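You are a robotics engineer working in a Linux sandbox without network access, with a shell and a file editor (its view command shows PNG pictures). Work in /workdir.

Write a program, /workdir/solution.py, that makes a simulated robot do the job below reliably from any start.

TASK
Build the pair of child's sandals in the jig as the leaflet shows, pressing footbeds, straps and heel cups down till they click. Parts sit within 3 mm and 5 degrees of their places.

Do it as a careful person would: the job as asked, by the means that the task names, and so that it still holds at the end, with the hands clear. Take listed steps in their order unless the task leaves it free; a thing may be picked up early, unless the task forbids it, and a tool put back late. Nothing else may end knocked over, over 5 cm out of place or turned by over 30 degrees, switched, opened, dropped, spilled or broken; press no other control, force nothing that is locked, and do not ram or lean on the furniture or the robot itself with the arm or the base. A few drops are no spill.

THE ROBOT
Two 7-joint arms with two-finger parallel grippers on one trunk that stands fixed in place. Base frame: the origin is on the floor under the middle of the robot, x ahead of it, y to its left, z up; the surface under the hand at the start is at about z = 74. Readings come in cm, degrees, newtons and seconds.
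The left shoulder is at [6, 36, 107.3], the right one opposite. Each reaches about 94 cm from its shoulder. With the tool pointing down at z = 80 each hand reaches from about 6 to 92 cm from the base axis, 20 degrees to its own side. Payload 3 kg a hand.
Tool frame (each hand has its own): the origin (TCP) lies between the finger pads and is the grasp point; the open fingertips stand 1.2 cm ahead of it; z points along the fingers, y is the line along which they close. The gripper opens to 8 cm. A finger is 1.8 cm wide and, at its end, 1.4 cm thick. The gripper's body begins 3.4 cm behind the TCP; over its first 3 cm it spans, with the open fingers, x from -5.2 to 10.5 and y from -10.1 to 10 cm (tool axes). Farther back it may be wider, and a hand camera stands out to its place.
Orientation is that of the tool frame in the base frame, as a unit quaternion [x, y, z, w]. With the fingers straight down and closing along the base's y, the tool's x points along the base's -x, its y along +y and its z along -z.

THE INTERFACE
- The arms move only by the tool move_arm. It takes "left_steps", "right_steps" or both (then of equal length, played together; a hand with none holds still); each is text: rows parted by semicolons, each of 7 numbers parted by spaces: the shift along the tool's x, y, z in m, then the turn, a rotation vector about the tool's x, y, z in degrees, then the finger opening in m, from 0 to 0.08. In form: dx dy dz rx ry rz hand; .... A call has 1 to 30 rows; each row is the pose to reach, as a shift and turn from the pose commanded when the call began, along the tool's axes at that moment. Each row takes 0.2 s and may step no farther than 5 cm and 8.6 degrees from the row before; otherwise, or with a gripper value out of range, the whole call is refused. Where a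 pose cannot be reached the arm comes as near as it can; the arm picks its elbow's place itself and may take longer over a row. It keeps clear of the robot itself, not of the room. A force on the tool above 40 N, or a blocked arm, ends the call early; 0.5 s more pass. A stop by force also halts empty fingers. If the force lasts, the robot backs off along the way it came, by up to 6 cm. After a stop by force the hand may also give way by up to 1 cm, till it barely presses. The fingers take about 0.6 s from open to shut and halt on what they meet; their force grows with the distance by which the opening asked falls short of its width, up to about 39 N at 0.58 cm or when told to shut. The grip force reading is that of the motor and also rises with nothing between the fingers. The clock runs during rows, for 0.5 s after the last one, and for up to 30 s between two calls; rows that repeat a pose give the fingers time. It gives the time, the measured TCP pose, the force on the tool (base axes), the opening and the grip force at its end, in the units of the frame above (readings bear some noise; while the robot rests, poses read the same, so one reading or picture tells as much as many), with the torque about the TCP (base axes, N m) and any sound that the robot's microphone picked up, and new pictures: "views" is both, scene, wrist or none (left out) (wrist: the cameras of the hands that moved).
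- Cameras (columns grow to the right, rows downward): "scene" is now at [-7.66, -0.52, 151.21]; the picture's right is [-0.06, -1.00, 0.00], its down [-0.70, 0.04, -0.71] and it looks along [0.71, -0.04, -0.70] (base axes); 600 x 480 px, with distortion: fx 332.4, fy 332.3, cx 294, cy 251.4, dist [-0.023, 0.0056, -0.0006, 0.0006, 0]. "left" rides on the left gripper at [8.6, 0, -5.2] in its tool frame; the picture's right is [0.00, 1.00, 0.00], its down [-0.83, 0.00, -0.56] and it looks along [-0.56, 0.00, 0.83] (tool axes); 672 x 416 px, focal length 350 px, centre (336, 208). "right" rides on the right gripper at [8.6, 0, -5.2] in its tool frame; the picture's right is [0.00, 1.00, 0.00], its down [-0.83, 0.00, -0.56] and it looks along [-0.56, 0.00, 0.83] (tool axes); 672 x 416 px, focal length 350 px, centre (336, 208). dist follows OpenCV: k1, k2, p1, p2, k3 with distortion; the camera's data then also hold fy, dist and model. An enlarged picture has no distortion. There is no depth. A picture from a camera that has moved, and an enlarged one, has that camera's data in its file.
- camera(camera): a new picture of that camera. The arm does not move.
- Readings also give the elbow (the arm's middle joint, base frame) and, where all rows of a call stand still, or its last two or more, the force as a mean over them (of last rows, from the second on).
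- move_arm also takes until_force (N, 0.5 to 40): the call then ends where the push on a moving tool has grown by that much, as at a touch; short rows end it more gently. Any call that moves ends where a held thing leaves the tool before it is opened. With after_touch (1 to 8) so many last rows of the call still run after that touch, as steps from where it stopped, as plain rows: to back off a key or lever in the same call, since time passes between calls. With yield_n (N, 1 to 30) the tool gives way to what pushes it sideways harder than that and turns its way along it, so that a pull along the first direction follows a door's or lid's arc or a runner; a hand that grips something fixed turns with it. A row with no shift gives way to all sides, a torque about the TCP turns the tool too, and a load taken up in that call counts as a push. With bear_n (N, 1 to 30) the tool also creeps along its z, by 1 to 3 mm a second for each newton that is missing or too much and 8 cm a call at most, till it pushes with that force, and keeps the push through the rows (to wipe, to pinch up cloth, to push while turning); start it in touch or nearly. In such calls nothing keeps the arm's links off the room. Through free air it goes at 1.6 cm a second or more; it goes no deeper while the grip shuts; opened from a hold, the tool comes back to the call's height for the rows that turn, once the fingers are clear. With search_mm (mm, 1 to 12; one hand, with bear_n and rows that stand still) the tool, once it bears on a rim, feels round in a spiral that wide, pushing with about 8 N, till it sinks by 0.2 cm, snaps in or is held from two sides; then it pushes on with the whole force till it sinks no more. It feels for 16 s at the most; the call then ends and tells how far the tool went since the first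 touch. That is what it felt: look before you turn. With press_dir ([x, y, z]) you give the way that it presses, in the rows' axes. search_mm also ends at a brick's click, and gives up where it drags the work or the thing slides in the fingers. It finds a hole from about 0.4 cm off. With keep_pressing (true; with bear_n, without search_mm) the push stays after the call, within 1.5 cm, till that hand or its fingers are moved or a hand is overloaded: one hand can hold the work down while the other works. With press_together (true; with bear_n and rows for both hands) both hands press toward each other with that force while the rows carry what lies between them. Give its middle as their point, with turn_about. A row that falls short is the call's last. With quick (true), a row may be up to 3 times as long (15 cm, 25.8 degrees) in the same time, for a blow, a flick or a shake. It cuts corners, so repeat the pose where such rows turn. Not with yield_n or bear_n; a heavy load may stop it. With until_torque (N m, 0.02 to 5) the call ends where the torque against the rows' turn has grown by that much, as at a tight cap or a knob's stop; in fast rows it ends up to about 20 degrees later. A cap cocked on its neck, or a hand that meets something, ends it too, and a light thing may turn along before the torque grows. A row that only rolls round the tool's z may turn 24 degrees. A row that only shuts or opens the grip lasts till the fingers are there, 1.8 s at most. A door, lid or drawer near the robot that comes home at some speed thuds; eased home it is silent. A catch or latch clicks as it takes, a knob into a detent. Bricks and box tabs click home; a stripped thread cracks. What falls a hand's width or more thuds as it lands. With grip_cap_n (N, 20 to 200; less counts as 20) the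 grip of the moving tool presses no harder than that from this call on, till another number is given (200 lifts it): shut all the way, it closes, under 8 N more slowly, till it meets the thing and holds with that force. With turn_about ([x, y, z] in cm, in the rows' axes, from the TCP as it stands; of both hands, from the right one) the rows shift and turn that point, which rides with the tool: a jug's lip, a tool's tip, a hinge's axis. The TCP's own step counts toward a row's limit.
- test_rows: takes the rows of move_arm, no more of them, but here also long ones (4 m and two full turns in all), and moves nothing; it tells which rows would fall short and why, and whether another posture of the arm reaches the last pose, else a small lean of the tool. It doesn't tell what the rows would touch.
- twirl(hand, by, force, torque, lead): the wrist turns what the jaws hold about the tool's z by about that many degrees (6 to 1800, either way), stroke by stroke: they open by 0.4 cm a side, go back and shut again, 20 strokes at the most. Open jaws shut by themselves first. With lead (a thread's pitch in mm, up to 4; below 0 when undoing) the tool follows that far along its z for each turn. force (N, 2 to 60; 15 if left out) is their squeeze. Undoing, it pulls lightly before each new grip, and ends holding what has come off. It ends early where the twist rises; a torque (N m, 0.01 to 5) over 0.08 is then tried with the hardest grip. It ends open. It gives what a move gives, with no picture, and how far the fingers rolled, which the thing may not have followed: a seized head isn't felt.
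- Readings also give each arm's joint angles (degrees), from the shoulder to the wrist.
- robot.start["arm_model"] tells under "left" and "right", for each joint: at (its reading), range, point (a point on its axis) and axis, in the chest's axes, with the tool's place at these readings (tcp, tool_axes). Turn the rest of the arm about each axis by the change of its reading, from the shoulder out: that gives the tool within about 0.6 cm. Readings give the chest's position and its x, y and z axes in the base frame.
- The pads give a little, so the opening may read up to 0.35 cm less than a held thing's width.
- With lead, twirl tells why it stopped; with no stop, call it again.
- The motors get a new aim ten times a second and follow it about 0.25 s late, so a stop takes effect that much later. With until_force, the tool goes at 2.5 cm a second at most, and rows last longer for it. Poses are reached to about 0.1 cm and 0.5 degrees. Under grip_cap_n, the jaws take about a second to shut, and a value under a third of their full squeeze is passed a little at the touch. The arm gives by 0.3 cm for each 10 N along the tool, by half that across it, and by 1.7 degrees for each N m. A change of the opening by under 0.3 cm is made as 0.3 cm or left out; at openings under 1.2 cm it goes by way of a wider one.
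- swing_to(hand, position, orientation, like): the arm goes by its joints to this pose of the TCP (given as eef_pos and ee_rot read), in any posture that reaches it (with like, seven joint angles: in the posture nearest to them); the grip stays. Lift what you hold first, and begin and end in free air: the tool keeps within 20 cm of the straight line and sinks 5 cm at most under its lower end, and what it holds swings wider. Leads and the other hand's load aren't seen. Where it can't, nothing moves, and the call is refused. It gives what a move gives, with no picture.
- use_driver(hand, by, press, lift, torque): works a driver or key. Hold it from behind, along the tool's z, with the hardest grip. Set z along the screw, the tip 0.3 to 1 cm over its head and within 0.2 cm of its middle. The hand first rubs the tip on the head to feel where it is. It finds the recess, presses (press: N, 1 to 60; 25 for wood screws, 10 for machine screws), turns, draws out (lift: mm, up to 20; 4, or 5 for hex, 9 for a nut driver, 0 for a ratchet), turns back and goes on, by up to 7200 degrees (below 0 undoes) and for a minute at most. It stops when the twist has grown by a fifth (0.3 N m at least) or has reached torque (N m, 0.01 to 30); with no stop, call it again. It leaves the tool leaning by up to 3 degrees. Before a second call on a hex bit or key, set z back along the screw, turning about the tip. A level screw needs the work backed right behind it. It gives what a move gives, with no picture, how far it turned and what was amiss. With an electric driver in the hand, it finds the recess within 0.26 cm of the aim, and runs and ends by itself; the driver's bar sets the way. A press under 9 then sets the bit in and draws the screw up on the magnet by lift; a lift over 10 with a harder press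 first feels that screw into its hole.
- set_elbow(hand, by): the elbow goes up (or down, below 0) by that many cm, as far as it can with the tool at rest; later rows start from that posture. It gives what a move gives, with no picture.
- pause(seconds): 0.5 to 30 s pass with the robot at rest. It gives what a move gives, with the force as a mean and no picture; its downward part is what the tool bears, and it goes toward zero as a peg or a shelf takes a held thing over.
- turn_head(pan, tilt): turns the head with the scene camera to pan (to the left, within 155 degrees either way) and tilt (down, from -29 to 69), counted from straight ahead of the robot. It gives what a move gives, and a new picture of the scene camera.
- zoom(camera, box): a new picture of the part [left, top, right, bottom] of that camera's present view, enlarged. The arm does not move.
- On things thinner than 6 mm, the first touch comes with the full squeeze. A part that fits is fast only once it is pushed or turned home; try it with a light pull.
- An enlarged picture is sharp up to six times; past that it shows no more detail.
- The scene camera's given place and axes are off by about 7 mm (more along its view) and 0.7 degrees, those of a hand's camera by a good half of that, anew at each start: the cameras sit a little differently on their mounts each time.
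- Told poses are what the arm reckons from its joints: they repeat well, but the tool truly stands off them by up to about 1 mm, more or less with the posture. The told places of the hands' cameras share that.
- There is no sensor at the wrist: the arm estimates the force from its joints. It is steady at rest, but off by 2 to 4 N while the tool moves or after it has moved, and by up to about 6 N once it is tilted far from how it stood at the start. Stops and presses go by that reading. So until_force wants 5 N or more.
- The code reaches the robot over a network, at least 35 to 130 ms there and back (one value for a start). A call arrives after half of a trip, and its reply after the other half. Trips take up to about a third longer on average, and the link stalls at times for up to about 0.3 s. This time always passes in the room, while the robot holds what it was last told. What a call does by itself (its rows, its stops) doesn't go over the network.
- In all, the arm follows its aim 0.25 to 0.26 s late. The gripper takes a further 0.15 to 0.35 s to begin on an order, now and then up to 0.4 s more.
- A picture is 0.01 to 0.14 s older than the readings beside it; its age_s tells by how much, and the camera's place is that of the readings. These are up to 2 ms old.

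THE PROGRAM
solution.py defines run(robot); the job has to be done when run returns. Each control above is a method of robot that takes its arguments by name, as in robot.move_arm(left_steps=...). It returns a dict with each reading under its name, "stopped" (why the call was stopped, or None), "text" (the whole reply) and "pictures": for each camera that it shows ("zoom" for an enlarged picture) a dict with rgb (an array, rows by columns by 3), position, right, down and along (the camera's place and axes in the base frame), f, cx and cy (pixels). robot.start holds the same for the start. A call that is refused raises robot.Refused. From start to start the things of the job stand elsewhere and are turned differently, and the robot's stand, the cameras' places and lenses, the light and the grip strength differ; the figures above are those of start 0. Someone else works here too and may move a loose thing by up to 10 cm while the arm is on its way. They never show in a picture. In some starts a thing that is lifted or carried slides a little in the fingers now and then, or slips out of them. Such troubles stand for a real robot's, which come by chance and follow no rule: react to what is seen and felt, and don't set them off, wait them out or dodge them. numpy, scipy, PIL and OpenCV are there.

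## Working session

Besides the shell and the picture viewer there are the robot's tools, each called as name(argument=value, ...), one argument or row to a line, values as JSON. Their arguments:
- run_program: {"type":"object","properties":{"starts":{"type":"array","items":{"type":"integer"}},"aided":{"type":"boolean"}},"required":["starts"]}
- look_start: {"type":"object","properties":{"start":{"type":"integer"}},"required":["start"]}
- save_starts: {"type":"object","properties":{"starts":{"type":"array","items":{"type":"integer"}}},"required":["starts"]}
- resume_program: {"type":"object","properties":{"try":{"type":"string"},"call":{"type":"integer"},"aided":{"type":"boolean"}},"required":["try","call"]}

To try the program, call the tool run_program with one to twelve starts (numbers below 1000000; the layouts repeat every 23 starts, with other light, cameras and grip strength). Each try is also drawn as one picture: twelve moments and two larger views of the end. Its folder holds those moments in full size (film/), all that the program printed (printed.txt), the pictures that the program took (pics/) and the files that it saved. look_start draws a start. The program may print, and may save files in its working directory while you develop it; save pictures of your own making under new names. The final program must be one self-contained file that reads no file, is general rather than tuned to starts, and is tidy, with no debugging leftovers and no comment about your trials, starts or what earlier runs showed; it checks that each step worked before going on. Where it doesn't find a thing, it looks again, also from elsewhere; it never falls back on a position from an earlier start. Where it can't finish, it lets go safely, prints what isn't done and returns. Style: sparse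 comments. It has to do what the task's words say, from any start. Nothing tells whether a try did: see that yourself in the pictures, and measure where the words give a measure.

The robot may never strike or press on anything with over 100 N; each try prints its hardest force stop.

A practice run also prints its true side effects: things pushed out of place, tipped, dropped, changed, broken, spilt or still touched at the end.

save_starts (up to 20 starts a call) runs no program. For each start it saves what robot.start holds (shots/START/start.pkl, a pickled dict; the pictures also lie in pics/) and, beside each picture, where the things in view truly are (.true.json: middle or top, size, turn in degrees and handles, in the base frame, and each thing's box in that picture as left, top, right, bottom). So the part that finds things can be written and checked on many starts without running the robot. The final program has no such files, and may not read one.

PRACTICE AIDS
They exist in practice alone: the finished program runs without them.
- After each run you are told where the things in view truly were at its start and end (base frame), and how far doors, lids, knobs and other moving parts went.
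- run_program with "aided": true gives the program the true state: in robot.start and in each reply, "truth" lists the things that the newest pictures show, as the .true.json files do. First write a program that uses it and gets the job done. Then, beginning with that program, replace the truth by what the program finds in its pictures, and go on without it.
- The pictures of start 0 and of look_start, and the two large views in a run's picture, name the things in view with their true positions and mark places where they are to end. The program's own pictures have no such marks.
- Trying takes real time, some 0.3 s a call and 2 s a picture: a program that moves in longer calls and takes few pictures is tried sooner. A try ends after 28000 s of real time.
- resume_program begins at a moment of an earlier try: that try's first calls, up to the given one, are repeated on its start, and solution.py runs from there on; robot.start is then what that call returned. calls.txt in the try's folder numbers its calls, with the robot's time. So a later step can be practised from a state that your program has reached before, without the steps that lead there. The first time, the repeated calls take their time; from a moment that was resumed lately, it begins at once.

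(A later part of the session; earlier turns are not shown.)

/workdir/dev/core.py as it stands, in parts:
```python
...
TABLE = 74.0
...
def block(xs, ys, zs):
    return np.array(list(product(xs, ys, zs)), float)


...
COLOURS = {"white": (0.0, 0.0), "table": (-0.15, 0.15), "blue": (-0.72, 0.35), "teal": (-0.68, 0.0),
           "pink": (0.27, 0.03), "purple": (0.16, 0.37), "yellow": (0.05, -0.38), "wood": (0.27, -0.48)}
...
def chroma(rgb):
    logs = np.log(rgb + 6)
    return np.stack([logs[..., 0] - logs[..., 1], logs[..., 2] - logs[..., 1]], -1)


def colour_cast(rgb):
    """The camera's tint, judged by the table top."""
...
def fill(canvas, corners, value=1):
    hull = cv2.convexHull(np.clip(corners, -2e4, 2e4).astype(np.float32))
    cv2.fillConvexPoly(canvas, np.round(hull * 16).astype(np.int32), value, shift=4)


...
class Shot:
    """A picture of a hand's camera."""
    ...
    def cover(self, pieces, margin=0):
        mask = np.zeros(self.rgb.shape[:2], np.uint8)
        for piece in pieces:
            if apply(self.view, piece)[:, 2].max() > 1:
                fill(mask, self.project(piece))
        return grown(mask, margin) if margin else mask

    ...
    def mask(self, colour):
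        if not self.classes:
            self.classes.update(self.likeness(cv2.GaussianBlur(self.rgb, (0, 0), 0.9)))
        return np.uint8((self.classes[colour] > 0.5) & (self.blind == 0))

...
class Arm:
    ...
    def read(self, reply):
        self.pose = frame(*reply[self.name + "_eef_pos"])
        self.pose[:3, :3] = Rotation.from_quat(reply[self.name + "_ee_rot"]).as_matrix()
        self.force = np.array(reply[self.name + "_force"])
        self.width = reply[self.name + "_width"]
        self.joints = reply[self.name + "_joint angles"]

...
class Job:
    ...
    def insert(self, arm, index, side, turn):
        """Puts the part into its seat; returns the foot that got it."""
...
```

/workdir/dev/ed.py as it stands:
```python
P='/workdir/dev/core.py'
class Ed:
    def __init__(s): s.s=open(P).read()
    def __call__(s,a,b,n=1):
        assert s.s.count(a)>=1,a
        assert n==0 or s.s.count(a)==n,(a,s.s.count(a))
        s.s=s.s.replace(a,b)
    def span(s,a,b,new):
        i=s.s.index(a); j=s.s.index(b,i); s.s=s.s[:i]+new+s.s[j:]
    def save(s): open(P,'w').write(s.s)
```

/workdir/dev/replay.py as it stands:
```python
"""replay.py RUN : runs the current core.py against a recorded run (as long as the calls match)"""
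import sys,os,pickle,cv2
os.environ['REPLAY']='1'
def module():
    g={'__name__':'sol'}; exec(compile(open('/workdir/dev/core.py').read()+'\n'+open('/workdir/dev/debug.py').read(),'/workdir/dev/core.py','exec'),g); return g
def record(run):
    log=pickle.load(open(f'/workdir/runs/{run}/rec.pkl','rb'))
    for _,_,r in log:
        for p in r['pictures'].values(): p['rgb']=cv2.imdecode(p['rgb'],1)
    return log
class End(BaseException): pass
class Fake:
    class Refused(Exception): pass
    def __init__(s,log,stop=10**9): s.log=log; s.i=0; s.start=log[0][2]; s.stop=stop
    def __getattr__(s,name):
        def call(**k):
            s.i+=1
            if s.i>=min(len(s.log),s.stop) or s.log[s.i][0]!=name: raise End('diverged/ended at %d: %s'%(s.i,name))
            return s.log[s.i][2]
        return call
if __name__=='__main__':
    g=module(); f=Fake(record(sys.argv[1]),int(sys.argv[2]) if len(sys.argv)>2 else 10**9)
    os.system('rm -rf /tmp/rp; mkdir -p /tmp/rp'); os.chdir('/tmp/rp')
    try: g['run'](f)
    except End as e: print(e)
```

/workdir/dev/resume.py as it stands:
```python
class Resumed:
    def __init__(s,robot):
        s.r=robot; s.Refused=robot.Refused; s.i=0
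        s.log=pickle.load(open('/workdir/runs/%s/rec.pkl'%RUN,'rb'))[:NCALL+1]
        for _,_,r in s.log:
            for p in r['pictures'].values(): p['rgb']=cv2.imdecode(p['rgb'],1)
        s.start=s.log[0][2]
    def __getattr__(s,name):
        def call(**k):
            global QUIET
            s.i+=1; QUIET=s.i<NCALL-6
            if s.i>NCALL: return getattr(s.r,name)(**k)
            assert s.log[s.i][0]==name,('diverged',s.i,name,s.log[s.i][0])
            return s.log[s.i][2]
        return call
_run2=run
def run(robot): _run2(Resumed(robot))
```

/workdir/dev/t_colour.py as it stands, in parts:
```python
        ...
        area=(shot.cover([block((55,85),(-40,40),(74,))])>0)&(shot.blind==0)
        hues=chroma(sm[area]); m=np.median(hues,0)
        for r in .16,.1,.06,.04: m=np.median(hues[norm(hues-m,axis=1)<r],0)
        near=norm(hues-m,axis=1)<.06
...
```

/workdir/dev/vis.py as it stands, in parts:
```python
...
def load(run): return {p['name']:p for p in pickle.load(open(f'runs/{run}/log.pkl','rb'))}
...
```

```bash
cd /workdir && grep -n "colour_cast\|\.cast" dev/core.py && cat > /tmp/p.py <<'E'
import sys; sys.path.insert(0,'/workdir/dev')
from ed import Ed
e=Ed()
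e.span('def colour_cast(rgb):','def fill(canvas','')
e('''    def likeness(self, rgb):
''','''    def tint(self):
        """The camera's colour cast, judged by the commonest hue where the table top lies."""
        top = (self.cover([block((55, 85), (-40, 40), (TABLE,))]) > 0) & (self.blind == 0)
        hues = chroma(cv2.blur(self.rgb, (5, 5))[top]) - COLOURS["table"]
        counts, *bounds = np.histogram2d(*hues.T, bins=100, range=[(-0.5, 0.5)] * 2)
        cast = np.take(bounds[0], cv2.minMaxLoc(cv2.GaussianBlur(counts, (0, 0), 3))[3][::-1])
        return np.median(hues[norm(hues - cast, axis=1) < 0.06], axis=0)

    def likeness(self, rgb):
''')
e('''        self.cast = colour_cast(robot.start["pictures"][self.name]["rgb"])
        self.read(robot.start)
''','''        self.read(robot.start)
        self.cast = np.zeros(2)
        self.cast += Shot(robot.start["pictures"][self.name], self).tint()
''')
e('counts, *bounds = np.histogram2d','counts, bounds, _ = np.histogram2d')
e('np.take(bounds[0], ','np.take(bounds, ')
e.save()
E
python3 /tmp/p.py; sed -i 's/hues=chroma(sm\[area\]); m=np.median(hues,0)/hues=chroma(sm[area]); m=arm.cast+COLOURS["table"]/; s/for r in .16,.1,.06,.04:/for r in .06,.04:/' dev/t_colour.py; python3 dev/t_colour.py
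python3 - <<'E'
import pickle,numpy as np
R=pickle.load(open('/tmp/col.pkl','rb'))
R.sort(key=lambda r:-r['lum'])
for r in R[:8]+R[-4:]: print(r['s'],r['h'],round(r['lum']),r['cast'].round(2),{k:r[k].round(2).tolist() for k in ('outsole','footbed') if k in r})
R.sort(key=lambda r:-np.linalg.norm(r['cast']))
for r in R[:8]: print(r['s'],r['h'],round(r['lum']),r['cast'].round(2),{k:r[k].round(2).tolist() for k in ('outsole','footbed') if k in r})
E
```

```text
373:def colour_cast(rgb):
412:        self.cast = arm.cast
444:        hue = chroma(rgb) - self.cast.astype(np.float32)
700:        self.cast = colour_cast(robot.start["pictures"][self.name]["rgb"])
cast [ 0.02 -0.03] [0.04 0.04] [-0.11 -0.13] [0.14 0.08]
old differs []
share [0.39 0.48 0.53 0.59 0.68 0.72 0.75]
lum [ 66.12  68.9   77.76  91.84 110.3  121.62 138.08]
noise [0.65 0.71 0.83 1.33 2.19 2.49 2.55]
outsole 217 min [ -0.03  -0.02 116.55 114.87 110.92] med [  0.01  -0.   196.41 191.4  184.94] max [  0.02   0.02 253.89 253.91 253.87]
pad 166 min [-0.71  0.3  29.05 66.71 94.56] med [ -0.68   0.32  46.32  96.26 131.84] max [ -0.64   0.34  79.83 156.48 214.18]
footbed 139 min [ -0.11  -0.39 134.93 129.24  85.22] med [  0.04  -0.32 232.24 217.08 153.66] max [  0.08  -0.16 254.57 254.54 206.25]
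toe 178 min [ 0.16  0.02 53.14 38.32 39.11] med [  0.24   0.04 147.96 114.2  115.33] max [  0.28   0.08 200.55 156.27 159.22]
instep 97 min [-0.76  0.01 23.1  46.65 44.51] med [ -0.69   0.02  54.86 110.34 109.54] max [ -0.58   0.04  80.88 159.95 169.81]
cup 136 min [ 0.1   0.32 44.72 36.19 53.32] med [ 0.13  0.38 76.85 65.09 94.51] max [  0.16   0.41 119.04 102.7  156.15]
524 left 138 [-0.01 -0.02] {'outsole': [0.01, 0.02, 253.89, 253.91, 253.87]}
10 right 130 [ 0.04 -0.03] {'outsole': [-0.03, -0.0, 253.68, 251.67, 242.26], 'footbed': [-0.03, -0.16, 252.91, 252.65, 206.25]}
0 left 122 [ 0.03 -0.  ] {'outsole': [0.0, -0.01, 249.64, 240.04, 237.29]}
546 right 122 [ 0.02 -0.01] {'outsole': [0.01, -0.01, 248.49, 241.24, 235.51], 'footbed': [-0.02, -0.22, 254.04, 253.98, 198.71]}
615 left 121 [-0.01 -0.01] {'outsole': [0.01, 0.0, 233.58, 232.32, 229.53]}
516 right 120 [0.02 0.01] {'outsole': [0.01, -0.01, 245.02, 235.61, 234.88], 'footbed': [-0.02, -0.26, 254.52, 254.49, 195.2]}
532 right 119 [-0.01 -0.  ] {'outsole': [0.02, -0.01, 233.15, 230.87, 227.99], 'footbed': [0.02, -0.29, 253.53, 249.59, 185.36]}
528 right 119 [-0.02  0.03] {'footbed': [0.05, -0.28, 248.41, 241.77, 186.02]}
595 left 69 [ 0.04 -0.02] {'outsole': [0.01, -0.01, 152.06, 143.24, 139.47]}
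509 right 67 [ 0.01 -0.07] {'outsole': [0.01, -0.0, 140.7, 137.75, 127.11], 'footbed': [0.06, -0.34, 188.51, 175.95, 113.91]}
506 right 66 [ 0.1  -0.07] {'footbed': [0.06, -0.34, 202.41, 172.95, 112.34]}
598 left 66 [-0.   -0.02] {'outsole': [0.02, -0.01, 116.55, 114.87, 110.92]}
610 left 91 [ 0.13 -0.13] {'outsole': [-0.01, 0.01, 206.25, 182.3, 160.01]}
610 right 111 [ 0.12 -0.13] {'outsole': [-0.0, 0.01, 246.81, 220.0, 193.28], 'footbed': [-0.11, -0.29, 254.07, 253.27, 164.29]}
566 left 89 [ 0.14 -0.08] {'outsole': [0.0, -0.0, 219.87, 189.91, 174.92]}
509 left 78 [ 0.08 -0.12] {'outsole': [-0.0, 0.0, 177.87, 163.88, 145.58]}
601 left 88 [ 0.11 -0.08] {}
582 right 96 [ 0.08 -0.11] {'footbed': [-0.02, -0.32, 254.51, 238.54, 153.84]}
616 right 78 [-0.11  0.07] {'outsole': [0.02, -0.0, 157.3, 172.84, 183.71], 'footbed': [0.07, -0.34, 191.08, 199.94, 149.87]}
551 left 83 [ 0.1  -0.08] {'outsole': [-0.0, 0.0, 180.11, 161.9, 149.32]}
```

```bash
cd /workdir && cat > dev/stress.py <<'E'
"""stress.py RUN lum cr cb [N]: replay with the pictures' table brightness set to lum and cast to (cr,cb)"""
import sys,os,io,types; sys.path.insert(0,'/workdir/dev'); os.environ['OVER']='0'
import numpy as np,replay,cv2
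cv2.setNumThreads(1)
run=sys.argv[1]; lum,cr,cb=map(float,sys.argv[2:5])
g=replay.module(); log=replay.record(run)
rb=types.SimpleNamespace(start=log[0][2]); gain={}
for side,h in (1,'left'),(-1,'right'):
    arm=g['Arm'](rb,side); sh=g['Shot'](rb.start['pictures'][h],arm)
    l=np.median(sh.rgb[...,1][(sh.mask('table')&sh.cover([g['block']((55,85),(-40,40),(74,))]))>0])
    gain[h]=lum/l*np.exp([cr-arm.cast[0],0,cb-arm.cast[1]]) if lum else np.ones(3)
for name,k,r in log:
    for c,p in r['pictures'].items():
        c=k.get('camera',c)
        if c in gain: p['rgb']=np.clip(p['rgb']*gain[c],0,255).round().astype('u1')
f=replay.Fake(log,int(sys.argv[5]) if len(sys.argv)>5 else 10**9); os.makedirs('/tmp/rp',exist_ok=True); os.chdir('/tmp/rp')
try: g['run'](f)
except replay.End as e: print(e)
E
t(){ python3 dev/stress.py $* > /tmp/st_$1_$2_$3.txt 2>&1; echo "$* :: $(tail -2 /tmp/st_$1_$2_$3.txt | tr '\n' ' ')"; }
(t 041_start60 0 0 0; t 041_start60 135 0 0; t 041_start60 125 0.14 -0.14; t 041_start60 150 0 0) & (t 041_start60 58 0 0; t 041_start60 62 -0.12 0.12; t 041_start60 125 -0.12 0.12; t 041_start60 90 0.2 -0.18); wait
```

```text
041_start60 58 0 0 :: cpu 8 calls 100 diverged/ended at 101: move_arm 
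041_start60 62 -0.12 0.12 :: cpu 6 calls 42 diverged/ended at 43: move_arm 
041_start60 0 0 0 :: AUDIT [] [] cpu 21 calls 395 
041_start60 125 -0.12 0.12 :: cpu 6 calls 42 diverged/ended at 43: move_arm 
041_start60 135 0 0 :: cpu 7 calls 42 diverged/ended at 43: move_arm 
041_start60 90 0.2 -0.18 :: cpu 8 calls 87 diverged/ended at 88: move_arm 
041_start60 125 0.14 -0.14 :: cpu 6 calls 42 diverged/ended at 43: move_arm 
041_start60 150 0 0 :: cpu 0 calls 4 diverged/ended at 5: move_arm 
```

```bash
cd /workdir && sed -n 1,24p /tmp/st_041_start60_0_0.txt; for f in 58_0 62_-0.12 135_0 125_0.14 90_0.2 150_0; do echo == $f; tail -22 /tmp/st_041_start60_$f.txt | cut -c1-140 | (if [ $f = 58_0 -o $f = 90_0.2 ]; then tail -6; else cat; fi); done
```

```text
jig [74.42, -9.15, 75.14, -0.21, 0.56, -2.19] 0.86
leaflet 676.0 [91.68, -3.16, 74.0, 0.0, 0.0, 6.81] [101.26, -2.02, 74.0]
calibrated right 6 [0.16, -0.03, 0.24, 0.09, 0.11, 0.0, 74.4, -8.86, 74.87, -2.13] 0.76
calibrated left 6 [0.49, 0.31, 0.36, -0.79, -0.3, 0.4, 74.42, -8.88, 74.9, -2.34] 1.02
leaflet 786.0 [91.14, -2.5, 74.08, 0.0, 0.0, 6.66] [100.72, -1.38, 74.08]
   . left outsole [66.72, 20.64, 75.07] -6.68 1.0
   . right outsole [70.06, 9.19, 75.07] 14.74 0.99
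   . heel pad [81.9, 25.3, 74.88] 2.73 0.98
   . heel pad [67.26, 27.59, 74.88] 2.22 0.9
   . left footbed [69.41, -23.86, 74.68] 15.44 0.84
   . right footbed [63.1, -35.4, 74.68] 8.5 0.85
   . toe strap [83.17, 15.91, 75.86] 166.64 0.79
   . toe strap [83.25, 5.91, 75.86] 14.59 0.64
   . instep strap [82.58, -39.13, 76.46] 21.61 0.86
   . instep strap [84.19, -30.21, 76.46] -3.29 0.66
   . heel cup [82.96, -49.98, 75.78] 12.17 0.85
   . heel cup [66.41, -47.64, 75.78] -9.24 0.84
PLAN left outsole 1 1.8 True left [-1.55, 1.56, 10.0, 180.0] 7.23 40
pick left outsole left [66.78, 20.88, 74.11, -0.02, -0.02, -6.94] 0.93
  gripped [-0.38, 0.04, 0.07, -0.06, -0.07, 0.07] 0.91 4.7 -0.02
  grip 1 [0.0, -0.02, -0.02, -0.02, 0.04, -0.07] 0.88 21.9 4.21 0.02 53
  base jig [-0.08, 0.05, 0.02, -0.03, -0.04, 0.04] 0.91
  grip 1 [0.02, 0.0, 0.01, -0.01, 0.02, 0.0] 0.91 22.6 4.21 0.02 56
     [59] stopped in row 12 (left hand): force
== 58_0
  base left outsole [0.08, -0.04, 0.04, -0.04, -0.0, -0.16] 1.0
short [69.34, -3.48, 78.49, 179.93, -0.41, 86.76] [69.4, -3.49, 78.46, -179.93, -0.49, 89.29]
TROUBLE the left hand fell short 99
Setback: the left hand fell short
cpu 8 calls 100
diverged/ended at 101: move_arm
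== 62_-0.12
leaflet 662.0 [91.81, -3.38, 74.0, 0.0, 0.0, 6.82] [101.39, -2.23, 74.0]
calibrated right 6 [0.16, -0.04, 0.23, 0.08, 0.11, 0.0, 74.4, -8.86, 74.87, -2.13] 0.74
calibrated left 6 [0.49, 0.31, 0.35, -0.8, -0.3, 0.4, 74.42, -8.88, 74.9, -2.35] 1.01
leaflet 777.0 [91.14, -2.5, 74.08, 0.0, 0.0, 6.65] [100.72, -1.38, 74.08]
   . left outsole [66.72, 20.64, 75.07] -6.67 1.0
   . right outsole [70.06, 9.19, 75.07] 14.74 0.99
   . heel pad [81.96, 25.35, 74.88] 3.34 0.96
   . heel pad [67.35, 27.75, 74.88] 2.09 0.88
   . left footbed [69.43, -23.87, 74.68] 15.44 0.85
   . right footbed [63.11, -35.4, 74.68] 8.5 0.85
   . toe strap [83.16, 15.91, 75.86] 166.68 0.83
   . toe strap [83.29, 5.93, 75.86] 14.38 0.63
   . instep strap [82.59, -39.14, 76.46] 21.49 0.84
   . instep strap [84.17, -30.18, 76.46] -3.07 0.64
   . heel cup [82.97, -49.99, 75.78] 12.1 0.86
   . heel cup [66.43, -47.66, 75.78] -9.3 0.81
PLAN left outsole 1 1.21 True left [-1.53, 1.49, 5.0, 180.0] 7.23 40
short [65.22, 20.87, 85.6, -179.86, 9.77, 173.57] [65.23, 20.86, 85.58, 180.0, 5.0, 173.33]
TROUBLE the left hand fell short 42
Setback: the left hand fell short
cpu 6 calls 42
diverged/ended at 43: move_arm
== 135_0
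  view [73.7, -9.21, 74.71, -0.1, 0.64, -1.8] 0.84
calibrated left 6 [0.49, 0.31, 0.36, -0.79, -0.3, 0.4, 74.42, -8.88, 74.9, -2.33] 1.21
leaflet 750.0 [91.11, -2.25, 74.1, 0.0, 0.0, 6.67] [100.69, -1.13, 74.1]
   . right outsole [70.04, 9.16, 75.09] 14.69 0.99
   . left outsole [66.64, 20.54, 75.09] -6.75 0.89
   . left outsole [69.34, -23.82, 75.09] 15.34 0.78
   . heel pad [81.83, 25.22, 74.9] -9.8 0.98
   . heel pad [67.23, 27.53, 74.9] 1.87 0.92
   . left footbed [69.34, -24.03, 74.7] 15.22 0.7
   . right footbed [63.03, -35.4, 74.7] 8.84 0.65
   . toe strap [83.13, 15.89, 75.88] 166.5 0.77
   . toe strap [83.21, 5.89, 75.88] 13.94 0.62
   . instep strap [82.52, -39.09, 76.48] 21.56 0.86
   . instep strap [84.18, -30.21, 76.48] -3.18 0.65
   . heel cup [82.9, -49.97, 75.8] 12.2 0.84
   . heel cup [66.38, -47.64, 75.8] -8.94 0.72
PLAN left outsole 1 1.21 True left [-1.53, 1.49, 5.0, 180.0] 7.23 40
short [65.22, 20.87, 85.6, -179.86, 9.77, 173.57] [65.15, 20.76, 85.59, 180.0, 5.0, 173.25]
TROUBLE the left hand fell short 42
Setback: the left hand fell short
cpu 7 calls 42
diverged/ended at 43: move_arm
== 125_0.14
jig [74.27, -9.14, 75.24, -0.36, -0.53, -2.25] 0.62
leaflet 200 [85.76, -9.6, 74.0, 0.0, 0.0, -2.25] [95.41, -9.98, 74.0]
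  view [74.31, -9.1, 75.14, -0.29, -0.39, -2.33] 0.82
  view [74.22, -9.07, 75.11, -0.04, -0.03, -2.19] 0.73
  view [74.32, -9.06, 75.11, -0.05, -0.11, -2.17] 0.81
  view [74.37, -8.64, 75.17, 0.2, -0.06, -2.14] 0.79
calibrated right 6 [0.17, -0.01, 0.22, 0.1, 0.1, -0.01, 74.4, -8.86, 74.91, -2.13] 1.25
  view [73.7, -9.2, 74.71, -0.09, 0.67, -1.8] 0.76
  view [73.54, -9.26, 74.73, -0.33, 0.83, -1.87] 0.81
  view [73.7, -9.23, 74.85, -0.05, 0.87, -1.85] 0.81
  view [74.09, -8.12, 74.79, 0.6, -0.36, -1.55] 0.79
calibrated left 6 [0.49, 0.3, 0.36, -0.8, -0.29, 0.38, 74.42, -8.88, 74.89, -2.32] 1.28
leaflet 200 [85.91, -9.35, 74.1, 0.0, 0.0, -2.32] [95.55, -9.74, 74.1]
short [65.22, 20.87, 85.6, -179.86, 9.77, 173.57] [60.0, 25.0, 100.1, 180.0, 3.0, 180.0]
Stopped: the left hand fell short
cpu 6 calls 42
diverged/ended at 43: move_arm
== 90_0.2
PLAN heel pad 1 0.1 True left [0.0, 1.82, 0.0, -0.0] 3.4 85
short [67.39, 28.02, 85.92, 179.78, 0.12, 111.09] [67.3, 27.97, 85.9, 180.0, 0.0, 119.68]
TROUBLE the left hand fell short 87
Setback: the left hand fell short
cpu 8 calls 87
diverged/ended at 88: move_arm
== 150_0
short [65.27, -21.88, 93.5, 179.92, 10.1, 177.81] [60.0, -39.0, 96.0, 180.0, 0.0, 180.0]
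Stopped: the right hand fell short
cpu 0 calls 4
diverged/ended at 5: move_arm
```

```bash
cd /workdir && cat > dev/masks.py <<'E'
"""masks.py 524l 10r[:gain:cr:cb] ..."""
import sys,types; sys.path.insert(0,'/workdir/dev')
import replay,numpy as np,cv2,pickle
g=replay.module(); globals().update({k:v for k,v in g.items() if not k.startswith('__')})
PAL={"white":(255,255,255),"table":(60,60,90),"blue":(0,100,255),"teal":(0,160,140),"pink":(255,130,170),"purple":(160,60,220),"yellow":(255,255,0),"wood":(170,100,30)}
tiles=[]
for a in sys.argv[1:]:
    a,*m=a.split(':'); h={'l':'left','r':'right'}[a[-1]]
    st=pickle.load(open(f'/workdir/shots/{a[:-1]}/start.pkl','rb')); p=st['pictures'][h]
    if m: m=list(map(float,m)); p['rgb']=np.clip(p['rgb']*m[0]*np.exp([m[1],0,m[2]]),0,255).astype('u1')
    s=Shot(p,Arm(types.SimpleNamespace(start=st),1 if h=='left' else -1))
    m=np.zeros_like(p['rgb'])
    for k,c in PAL.items(): m[s.mask(k)>0]=c
    tiles.append(cv2.resize(np.hstack([p['rgb'],m]),None,fx=.75,fy=.75,interpolation=cv2.INTER_AREA))
cv2.imwrite('/tmp/m.png',np.vstack(tiles)[...,::-1])
E
python3 dev/masks.py 524l 10r 610r; OVER=0 python3 dev/t_detect.py $(seq 500 559) > /tmp/d1.txt & OVER=0 python3 dev/t_detect.py $(seq 560 619) > /tmp/d2.txt; wait; cat /tmp/d1.txt /tmp/d2.txt > /tmp/det_a.txt; for k in 'MISS outsole' 'MISS pad' 'MISS footbed' 'MISS toe' 'MISS instep' 'MISS cup' FALSE FOOT; do echo $k $(grep -o "$k" /tmp/det_a.txt | wc -l); done; grep "MISS outsole\|MISS footbed\|FALSE" /tmp/det_a.txt | cut -c1-170 | head -30
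```

```text
MISS outsole 8
MISS pad 1
MISS footbed 0
MISS toe 12
MISS instep 5
MISS cup 2
FALSE 13
FOOT 12
504 left 1.0s [ 0.02 -0.03] FALSE outsole [91. -7. 75.] 0.65
514 right 1.2s [ 0.02 -0.06] MISS outsole [536, 141, 634, 272]
516 right 1.5s [0.02 0.01] MISS outsole [517, 180, 615, 295]; FALSE pad [79. 27. 75.] 0.83; MISS pad [620, 290, 646, 311]; FALSE toe [86. 30. 76.] 0.52; FALSE instep [ 81
534 right 1.1s [-0.04  0.01] FALSE outsole [94. 20. 75.] 0.73; foo 0.85 FOOT
536 right 0.9s [ 0.01 -0.04] MISS outsole [543, 142, 631, 249]; toe 0.56
544 right 0.9s [ 0.03 -0.07] MISS outsole [568, 201, 657, 316]
546 right 1.3s [ 0.02 -0.01] MISS outsole [536, 173, 614, 290]
554 left 0.9s [ 0.01 -0.01] FALSE instep [ 83. -18.  76.] 0.65
559 right 1.3s [-0.03 -0.  ] FALSE outsole [97. 14. 75.] 0.71; toe 0.59; MISS instep [157, 277, 204, 310]
565 left 1.2s [ 0.05 -0.06] FALSE outsole [113. -40.  75.] 0.94
567 left 1.0s [ 0.03 -0.06] FALSE outsole [ 97. -20.  75.] 0.78
570 right 1.1s [ 0.03 -0.01] out 0.77 FOOT; MISS outsole [503, 183, 622, 287]
581 left 0.7s [ 0.01 -0.01] FALSE outsole [115. -28.  75.] 0.76
583 left 0.9s [ 0.02 -0.03] FALSE instep [ 82. -19.  76.] 0.73
590 right 1.0s [-0.  0.] MISS outsole [571, 170, 660, 289]
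601 left 0.7s [ 0.11 -0.08] FALSE instep [ 89. -14.  76.] 0.62
603 right 1.1s [ 0.03 -0.04] MISS outsole [538, 161, 653, 278]; foo 0.86 FOOT
616 left 0.6s [0.02 0.01] FALSE outsole [103.   0.  75.] 0.77
```

View /tmp/m.png

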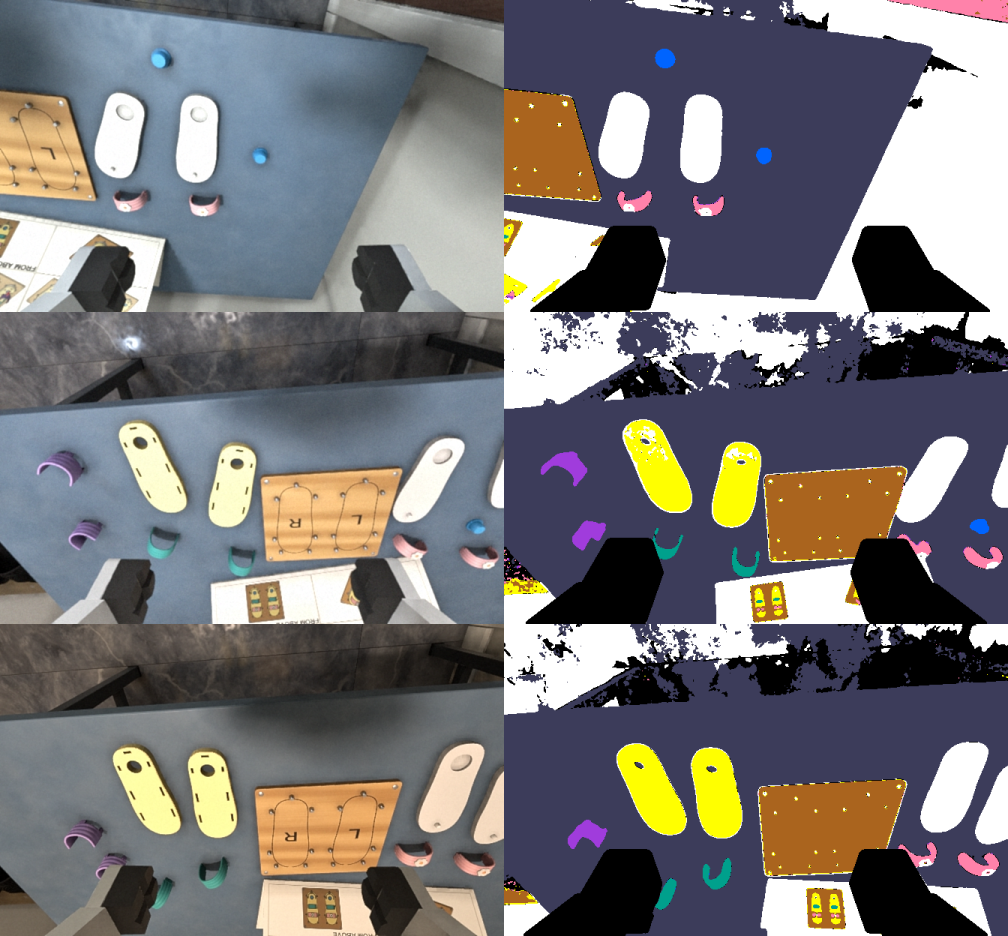

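```bash
cd /workdir && cat > /tmp/p.py <<'E'
import sys; sys.path.insert(0,'/workdir/dev')
from ed import Ed
e=Ed()
e.span('def chroma(rgb):','def fill(canvas','''def chroma(rgb, cast):
    """Hues without the camera's cast; a burnt-out channel counts as brighter than it reads."""
    logs, burnt = np.log(rgb + 6) - np.float32([cast[0], 0, cast[1]]), np.clip((rgb - 243) / 6, 0, 1)
    red, green, blue = np.moveaxis(logs + burnt * (logs.max(-1, keepdims=True) - logs), -1, 0)
    return np.stack([red - green, (blue - green) * (1 + burnt[..., 1])], -1)


''')
e('chroma(rgb) - self.cast.astype(np.float32)','chroma(rgb, self.cast)')
e('chroma(cv2.blur(self.rgb, (5, 5))[top]) -','chroma(cv2.blur(self.rgb, (5, 5))[top], self.cast) -')
e('''"""The camera's colour cast, judged by the commonest hue where the table top lies."""''','''"""The colour cast that is left, judged by the commonest hue where the table top lies."""''')
e.save()
E
python3 /tmp/p.py; sed -i 's/chroma(sm\[area\])/chroma(sm[area],(0,0))/; s/chroma(px)-row\[.cast.\]/chroma(px,row["cast"])/' dev/t_colour.py; python3 dev/masks.py 10r 10r:1.08:0:0 524l:1:0.15:-0.13 610r:1.15:0:0 598l:0.8:0:0
```

```text
(no output)
```

View /tmp/m.png

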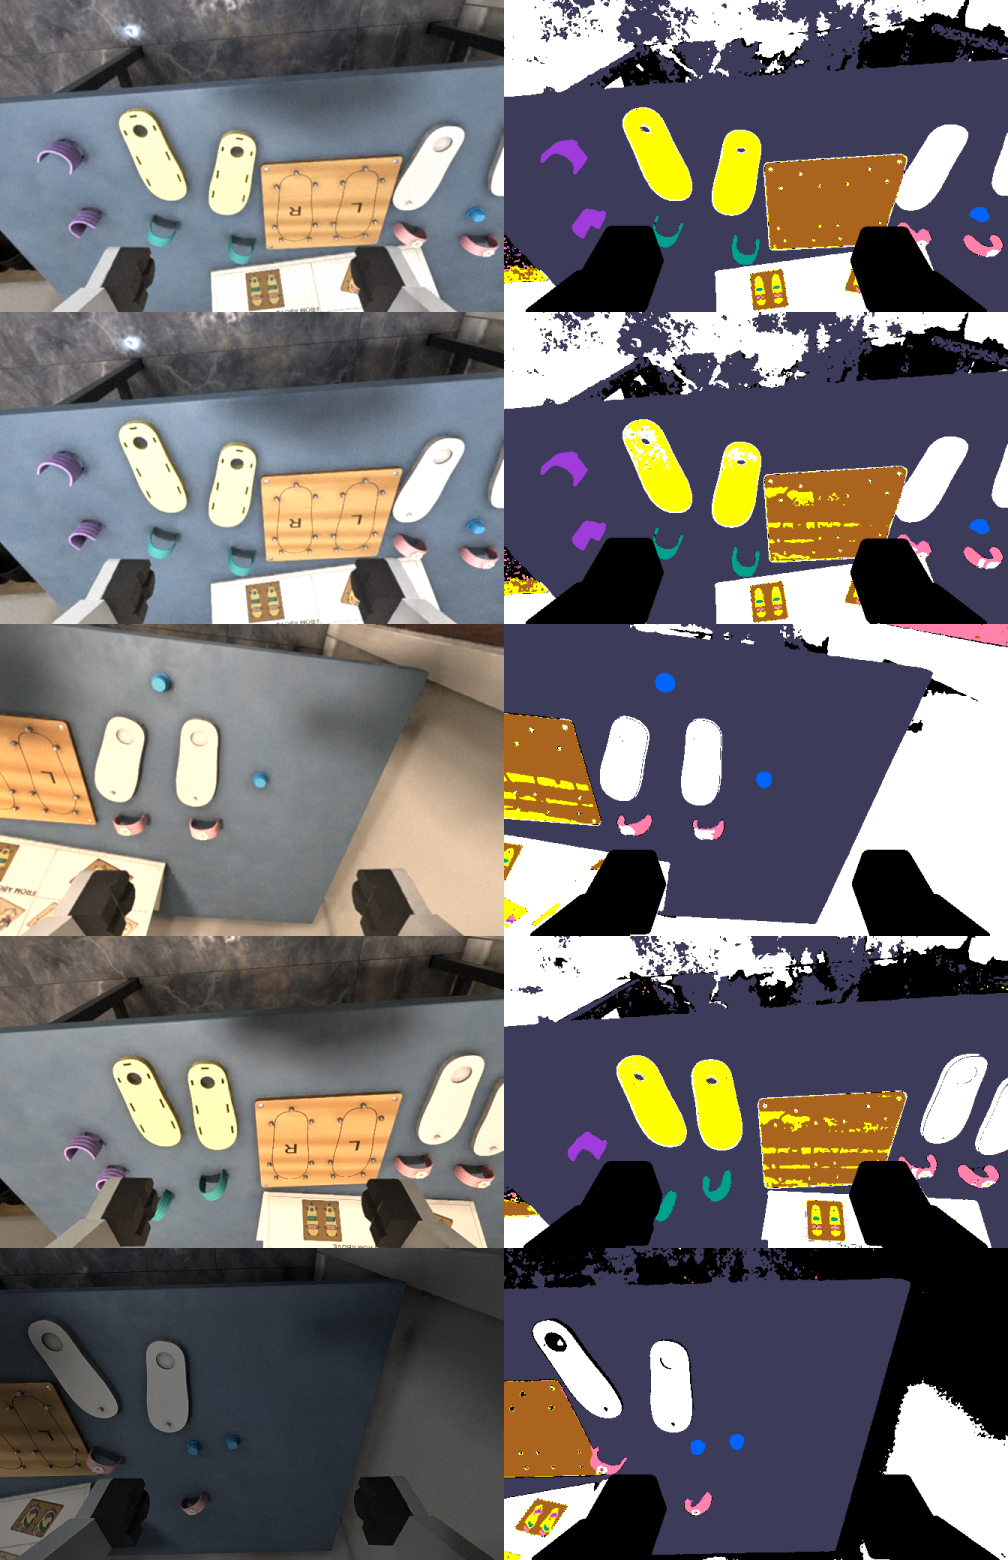

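```bash
cd /workdir && python3 dev/build.py; cat dev/margins.py
```

```text
import sys,glob,re,ast,collections,numpy as np
D=collections.defaultdict(list)
for f in sorted(sum([glob.glob('/workdir/runs/%s/log.txt'%a) for a in sys.argv[1:]],[])):
    run=f.split('/')[-2].replace('_start','/'); part=''
    for l in open(f):
        s=l.strip()
        m=re.match(r'PLAN (?:left |right )?([a-z ]+) ',s)
        if m: part=m.group(1)
        m=re.match(r'(pick|sits|base|side|gripped|grip 1|grip 2|sandal)\b.*?(\[[-0-9., e]+\]) ([0-9.]+)',s)
        if m: D[m.group(1),part if m.group(1) not in('sits','sandal') else ''].append((float(m.group(3)),run))
        for w in 'SEARCHED','again','SLID','PRESS','SWAP','shifted','RIGHTING','DRAG','RESEAT':
            if s.startswith(w): D[w,part].append((0,run))
for k,v in sorted(D.items()):
    v.sort()
    print(k,len(v),'med %.2f'%np.median([a for a,_ in v]),*['%.2f@%s'%x for x in v[:3]])
```

run_program(
  starts=[66,598,524,610,528,506],
)

```text
start 66: the program ran to its end; ended at 744 s after 413 calls; force stops 0; side effects: none; picture: runs/048_start66/film.png
truly, at the start (base frame, cm): white left-foot outsole middle [70.4, 26.3, 74.8], turned -80.0 degrees; blue heel pad middle [62.7, 37.0, 74.8], turned -105.0 degrees; white right-foot outsole middle [64.1, 12.8, 74.8], turned -102.0 degrees; blue heel pad middle [78.5, 34.6, 74.8], turned -97.0 degrees; yellow left-foot footbed middle [66.8, -19.0, 74.6], turned -82.0 degrees; pink toe strap middle [82.6, 27.2, 75.9], turned -81.0 degrees; teal instep strap middle [78.3, -17.0, 76.4], turned -79.0 degrees; purple heel cup middle [68.3, -40.9, 75.7], turned -64.0 degrees; yellow right-foot footbed middle [66.7, -31.1, 74.6], turned -96.0 degrees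; pink toe strap middle [82.8, 18.1, 75.9], turned -100.0 degrees; teal instep strap middle [84.0, -22.0, 76.4], turned -116.0 degrees; purple heel cup middle [77.7, -44.9, 75.7], turned -123.0 degrees; door lever middle [35.9, 64.4, 102.1], turned to -0.0 degrees (shut 0.0, open 40.0)
truly, at the end (base frame, cm): white left-foot outsole middle [74.0, 2.3, 75.6], turned -89.0 degrees; blue heel pad middle [68.8, 2.2, 76.2], turned -164.0 degrees; white right-foot outsole middle [74.4, -8.2, 75.6], turned -88.0 degrees; blue heel pad middle [69.2, -8.3, 76.2], turned -126.0 degrees; yellow left-foot footbed middle [74.0, 2.3, 76.4], turned -89.0 degrees; pink toe strap middle [77.6, 2.3, 78.1], turned -89.0 degrees; teal instep strap middle [73.4, 2.3, 78.6], turned -89.0 degrees; purple heel cup middle [67.9, 2.2, 77.9], turned -89.0 degrees; yellow right-foot footbed middle [74.4, -8.2, 76.4], turned -88.0 degrees; pink toe strap middle [78.0, -8.0, 78.1], turned -88.0 degrees; teal instep strap middle [73.8, -8.1, 78.6], turned -88.0 degrees; purple heel cup middle [68.3, -8.3, 77.9], turned -88.0 degrees; door lever middle [35.9, 64.4, 102.1], turned to -0.0 degrees (shut 0.0, open 40.0)
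truly, parts that move: door lever turns from 0 (shut) to 40 (open) degrees: -0 at the start, -0 to -0 on the way, -0 at the end
Setback: the heel pad does not lie as it seemed to
SWING right [-50.2, 10.6, 47.7, 127.1, -10.5, 46.2, -155.8] [60.0, -39.0, 95.9, -179.8, 0.0, -19.9] 115
  swung [-11.6, 7.2, 8.5, 127.3, -1.5, 45.7, -162.1] [60.0, -39.0, 95.9, 180.0, 0.1, -20.0]
SWING left [41.0, 9.9, -44.8, 127.2, 10.0, 46.2, -10.3] [60.0, 39.0, 96.0, -179.8, 0.0, -180.0] 125
  swung [4.3, 7.1, -7.6, 127.3, 1.4, 45.7, -4.2] [60.0, 39.0, 96.0, -179.9, -0.1, 180.0]
cpu 28 calls 413

start 598: the program ran to its end; ended at 624 s after 379 calls; force stops 0; side effects: none; picture: runs/048_start598/film.png
truly, at the start (base frame, cm): white left-foot outsole middle [65.0, 23.2, 74.8], turned -98.0 degrees; blue heel pad middle [76.8, 25.8, 74.8], turned -95.0 degrees; white right-foot outsole middle [62.0, 10.6, 74.8], turned -75.0 degrees; blue heel pad middle [75.5, 32.8, 74.8], turned -115.0 degrees; yellow left-foot footbed middle [65.1, -20.7, 74.6], turned -86.0 degrees; pink toe strap middle [91.5, 24.0, 75.9], turned -62.0 degrees; teal instep strap middle [80.5, -20.3, 76.4], turned -71.0 degrees; purple heel cup middle [59.8, -42.4, 75.7], turned -54.0 degrees; yellow right-foot footbed middle [66.5, -29.7, 74.6], turned -88.0 degrees; pink toe strap middle [78.9, 9.5, 75.9], turned -124.0 degrees; teal instep strap middle [82.4, -33.6, 76.4], turned -79.0 degrees; purple heel cup middle [86.4, -43.2, 75.7], turned -84.0 degrees; door lever middle [35.5, 63.3, 102.1], turned to -0.0 degrees (shut 0.0, open 40.0); sandal leaflet middle [100.5, -14.0, 87.3], turned -76.0 degrees
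truly, at the end (base frame, cm): white left-foot outsole middle [73.6, 1.1, 75.6], turned -89.0 degrees; blue heel pad middle [68.4, 1.0, 76.2], turned -116.0 degrees; white right-foot outsole middle [74.0, -9.3, 75.6], turned -88.0 degrees; blue heel pad middle [68.8, -9.4, 76.2], turned -140.0 degrees; yellow left-foot footbed middle [73.6, 1.1, 76.4], turned -89.0 degrees; pink toe strap middle [77.2, 1.2, 78.1], turned -89.0 degrees; teal instep strap middle [73.0, 1.1, 78.6], turned -89.0 degrees; purple heel cup middle [67.5, 1.0, 77.9], turned -88.0 degrees; yellow right-foot footbed middle [74.0, -9.3, 76.4], turned -89.0 degrees; pink toe strap middle [77.6, -9.1, 78.1], turned -89.0 degrees; teal instep strap middle [73.4, -9.3, 78.6], turned -89.0 degrees; purple heel cup middle [67.9, -9.4, 77.9], turned -89.0 degrees; door lever middle [35.5, 63.3, 102.1], turned to -0.0 degrees (shut 0.0, open 40.0)
truly, parts that move: door lever turns from 0 (shut) to 40 (open) degrees: -0 at the start, -0 to -0 on the way, -0 at the end
cpu 23 calls 379

start 524: the program ran to its end; ended at 907 s after 487 calls; force stops 1, the hardest at 40 N; side effects: none; picture: runs/048_start524/film.png
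truly, at the start (base frame, cm): white left-foot outsole middle [72.7, 15.3, 74.8], turned -100.0 degrees; blue heel pad middle [59.7, 12.0, 74.8], turned -127.0 degrees; white right-foot outsole middle [71.9, 3.0, 74.8], turned -115.0 degrees; blue heel pad middle [75.3, 25.4, 74.8], turned -66.0 degrees; yellow left-foot footbed middle [62.5, -28.7, 74.6], turned -111.0 degrees; pink toe strap middle [85.3, 15.2, 75.9], turned -89.0 degrees; teal instep strap middle [77.5, -28.9, 76.4], turned -134.0 degrees; purple heel cup middle [62.1, -51.5, 75.7], turned -104.0 degrees; yellow right-foot footbed middle [62.7, -41.1, 74.6], turned -82.0 degrees; pink toe strap middle [84.1, 1.8, 75.9], turned -89.0 degrees; teal instep strap middle [79.9, -41.2, 76.4], turned -97.0 degrees; purple heel cup middle [76.9, -54.5, 75.7], turned -70.0 degrees; door lever middle [45.5, 57.6, 102.1], turned to -0.0 degrees (shut 0.0, open 40.0)
truly, at the end (base frame, cm): white left-foot outsole middle [74.4, -9.3, 75.6], turned -97.0 degrees; blue heel pad middle [68.1, -18.9, 76.2], turned -142.0 degrees; white right-foot outsole middle [73.2, -19.6, 75.6], turned -97.0 degrees; blue heel pad middle [69.2, -8.6, 76.2], turned -74.0 degrees; yellow left-foot footbed middle [74.4, -9.3, 76.4], turned -97.0 degrees; pink toe strap middle [78.0, -9.8, 78.1], turned -97.0 degrees; teal instep strap middle [73.8, -9.2, 78.6], turned -97.0 degrees; purple heel cup middle [68.4, -8.6, 77.9], turned -97.0 degrees; yellow right-foot footbed middle [73.2, -19.6, 76.4], turned -97.0 degrees; pink toe strap middle [76.8, -20.0, 78.1], turned -97.0 degrees; teal instep strap middle [72.7, -19.5, 78.6], turned -97.0 degrees; purple heel cup middle [67.2, -18.8, 77.9], turned -97.0 degrees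; door lever middle [45.5, 57.6, 102.1], turned to -0.0 degrees (shut 0.0, open 40.0)
truly, parts that move: door lever turns from 0 (shut) to 40 (open) degrees: -0 at the start, -0 to -0 on the way, -0 at the end
SWING right [-43.8, 9.2, 41.1, 127.3, -8.5, 46.0, -157.1] [60.0, -39.0, 96.0, 180.0, 0.0, -20.0] 33
  swung [-5.4, 7.1, 2.2, 127.3, -0.3, 45.7, -162.9] [60.0, -39.0, 96.0, 180.0, 0.1, -20.0]
Setback: the right outsole does not lie as it seemed to
Setback: stopped in row 11 (right hand): the force on the tool passed its limit at 40 N (the readings are from after the stop)
cpu 50 calls 487

start 610: the program ran to its end; ended at 718 s after 423 calls; force stops 0; side effects: none; picture: runs/048_start610/film.png
truly, at the start (base frame, cm): white left-foot outsole middle [68.7, 27.0, 74.8], turned -77.0 degrees; blue heel pad middle [78.0, 41.8, 74.8], turned -98.0 degrees; white right-foot outsole middle [66.1, 17.3, 74.8], turned -84.0 degrees; blue heel pad middle [83.7, 38.7, 74.8], turned -111.0 degrees; yellow left-foot footbed middle [67.4, -17.1, 74.6], turned -86.0 degrees; pink toe strap middle [80.7, 27.9, 75.9], turned -90.0 degrees; teal instep strap middle [83.2, -18.3, 76.4], turned -66.0 degrees; purple heel cup middle [74.0, -38.6, 75.7], turned -84.0 degrees; yellow right-foot footbed middle [66.8, -26.5, 74.6], turned -81.0 degrees; pink toe strap middle [78.3, 16.4, 75.9], turned -83.0 degrees; teal instep strap middle [89.8, -29.3, 76.4], turned -50.0 degrees; purple heel cup middle [82.1, -36.6, 75.7], turned -55.0 degrees; door lever middle [33.5, 65.7, 102.1], turned to -0.0 degrees (shut 0.0, open 40.0)
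truly, at the end (base frame, cm): white left-foot outsole middle [74.6, 5.5, 75.6], turned -86.0 degrees; blue heel pad middle [69.4, 5.1, 76.2], turned -121.0 degrees; white right-foot outsole middle [75.4, -4.8, 75.6], turned -85.0 degrees; blue heel pad middle [70.2, -5.2, 76.2], turned -147.0 degrees; yellow left-foot footbed middle [74.6, 5.5, 76.4], turned -86.0 degrees; pink toe strap middle [78.2, 5.7, 78.1], turned -86.0 degrees; teal instep strap middle [74.0, 5.4, 78.6], turned -86.0 degrees; purple heel cup middle [68.5, 5.1, 77.9], turned -86.0 degrees; yellow right-foot footbed middle [75.4, -4.8, 76.4], turned -85.0 degrees; pink toe strap middle [79.0, -4.5, 78.1], turned -85.0 degrees; teal instep strap middle [74.8, -4.9, 78.6], turned -85.0 degrees; purple heel cup middle [69.3, -5.3, 77.9], turned -84.0 degrees; door lever middle [33.5, 65.7, 102.1], turned to -0.0 degrees (shut 0.0, open 40.0)
truly, parts that move: door lever turns from 0 (shut) to 40 (open) degrees: -0 at the start, -0 to -0 on the way, -0 at the end
Setback: the heel pad does not lie as it seemed to
cpu 31 calls 423

start 528: the program ran to its end; ended at 762 s after 412 calls; force stops 0; side effects: none; picture: runs/048_start528/film.png
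truly, at the start (base frame, cm): white left-foot outsole middle [66.1, 32.2, 74.8], turned -77.0 degrees; blue heel pad middle [64.1, 42.8, 74.8], turned -64.0 degrees; white right-foot outsole middle [67.1, 17.9, 74.8], turned -63.0 degrees; blue heel pad middle [78.9, 40.3, 74.8], turned -58.0 degrees; yellow left-foot footbed middle [70.8, -16.3, 74.6], turned -65.0 degrees; pink toe strap middle [88.4, 32.8, 75.9], turned -74.0 degrees; teal instep strap middle [84.0, -16.4, 76.4], turned -76.0 degrees; purple heel cup middle [70.1, -35.8, 75.7], turned -60.0 degrees; yellow right-foot footbed middle [65.7, -27.8, 74.6], turned -83.0 degrees; pink toe strap middle [84.1, 20.7, 75.9], turned -50.0 degrees; teal instep strap middle [90.5, -24.1, 76.4], turned -117.0 degrees; purple heel cup middle [78.3, -27.7, 75.7], turned -99.0 degrees; door lever middle [31.0, 67.1, 102.1], turned to -0.0 degrees (shut 0.0, open 40.0)
truly, at the end (base frame, cm): white left-foot outsole middle [74.6, 8.7, 75.6], turned -84.0 degrees; blue heel pad middle [69.5, 8.1, 76.2], turned -90.0 degrees; white right-foot outsole middle [75.8, -1.7, 75.6], turned -84.0 degrees; blue heel pad middle [70.6, -2.2, 76.2], turned -83.0 degrees; yellow left-foot footbed middle [74.6, 8.7, 76.4], turned -84.0 degrees; pink toe strap middle [78.2, 9.0, 78.1], turned -84.0 degrees; teal instep strap middle [74.0, 8.6, 78.6], turned -84.0 degrees; purple heel cup middle [68.6, 8.0, 77.9], turned -84.0 degrees; yellow right-foot footbed middle [75.8, -1.7, 76.4], turned -84.0 degrees; pink toe strap middle [79.4, -1.3, 78.1], turned -84.0 degrees; teal instep strap middle [75.2, -1.7, 78.6], turned -84.0 degrees; purple heel cup middle [69.7, -2.3, 77.9], turned -84.0 degrees; door lever middle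 [31.0, 67.1, 102.1], turned to -0.0 degrees (shut 0.0, open 40.0)
truly, parts that move: door lever turns from 0 (shut) to 40 (open) degrees: -0 at the start, -0 to -0 on the way, -0 at the end
Setback: the fingers did not get the right outsole
cpu 29 calls 412

start 506: the program ran to its end; ended at 623 s after 370 calls; force stops 0; side effects: none; picture: runs/048_start506/film.png
truly, at the start (base frame, cm): white left-foot outsole middle [65.0, 23.3, 74.8], turned -98.0 degrees; blue heel pad middle [76.8, 25.8, 74.8], turned -95.0 degrees; white right-foot outsole middle [62.0, 10.7, 74.8], turned -75.0 degrees; blue heel pad middle [75.5, 32.8, 74.8], turned -115.0 degrees; yellow left-foot footbed middle [65.1, -20.6, 74.6], turned -86.0 degrees; pink toe strap middle [91.5, 24.1, 75.9], turned -62.0 degrees; teal instep strap middle [80.5, -20.2, 76.4], turned -71.0 degrees; purple heel cup middle [59.8, -42.3, 75.7], turned -54.0 degrees; yellow right-foot footbed middle [66.5, -29.7, 74.6], turned -88.0 degrees; pink toe strap middle [78.9, 9.5, 75.9], turned -124.0 degrees; teal instep strap middle [82.5, -33.6, 76.4], turned -79.0 degrees; purple heel cup middle [86.4, -43.1, 75.7], turned -84.0 degrees; door lever middle [35.5, 63.3, 102.1], turned to -0.0 degrees (shut 0.0, open 40.0); sandal leaflet middle [100.5, -13.9, 87.3], turned -76.0 degrees
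truly, at the end (base frame, cm): white left-foot outsole middle [73.6, 1.2, 75.6], turned -89.0 degrees; blue heel pad middle [68.5, 1.0, 76.2], turned -112.0 degrees; white right-foot outsole middle [73.9, -9.2, 75.6], turned -88.0 degrees; blue heel pad middle [68.8, -9.3, 76.2], turned -142.0 degrees; yellow left-foot footbed middle [73.6, 1.2, 76.4], turned -89.0 degrees; pink toe strap middle [77.2, 1.2, 78.1], turned -89.0 degrees; teal instep strap middle [73.0, 1.1, 78.6], turned -89.0 degrees; purple heel cup middle [67.5, 1.0, 77.9], turned -89.0 degrees; yellow right-foot footbed middle [73.9, -9.2, 76.4], turned -88.0 degrees; pink toe strap middle [77.5, -9.1, 78.1], turned -88.0 degrees; teal instep strap middle [73.3, -9.2, 78.6], turned -88.0 degrees; purple heel cup middle [67.8, -9.4, 77.9], turned -88.0 degrees; door lever middle [35.5, 63.3, 102.1], turned to -0.0 degrees (shut 0.0, open 40.0)
truly, parts that move: door lever turns from 0 (shut) to 40 (open) degrees: -0 at the start, -0 to -0 on the way, -0 at the end
SWING right [-44.0, 9.4, 41.4, 127.1, -8.5, 46.2, -157.1] [60.0, -39.0, 96.0, 180.0, 0.1, -20.0] 34
  swung [-6.2, 6.9, 3.0, 127.4, -0.7, 45.7, -162.7] [59.9, -39.0, 96.1, 179.9, -0.0, -20.0]
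cpu 24 calls 370
```

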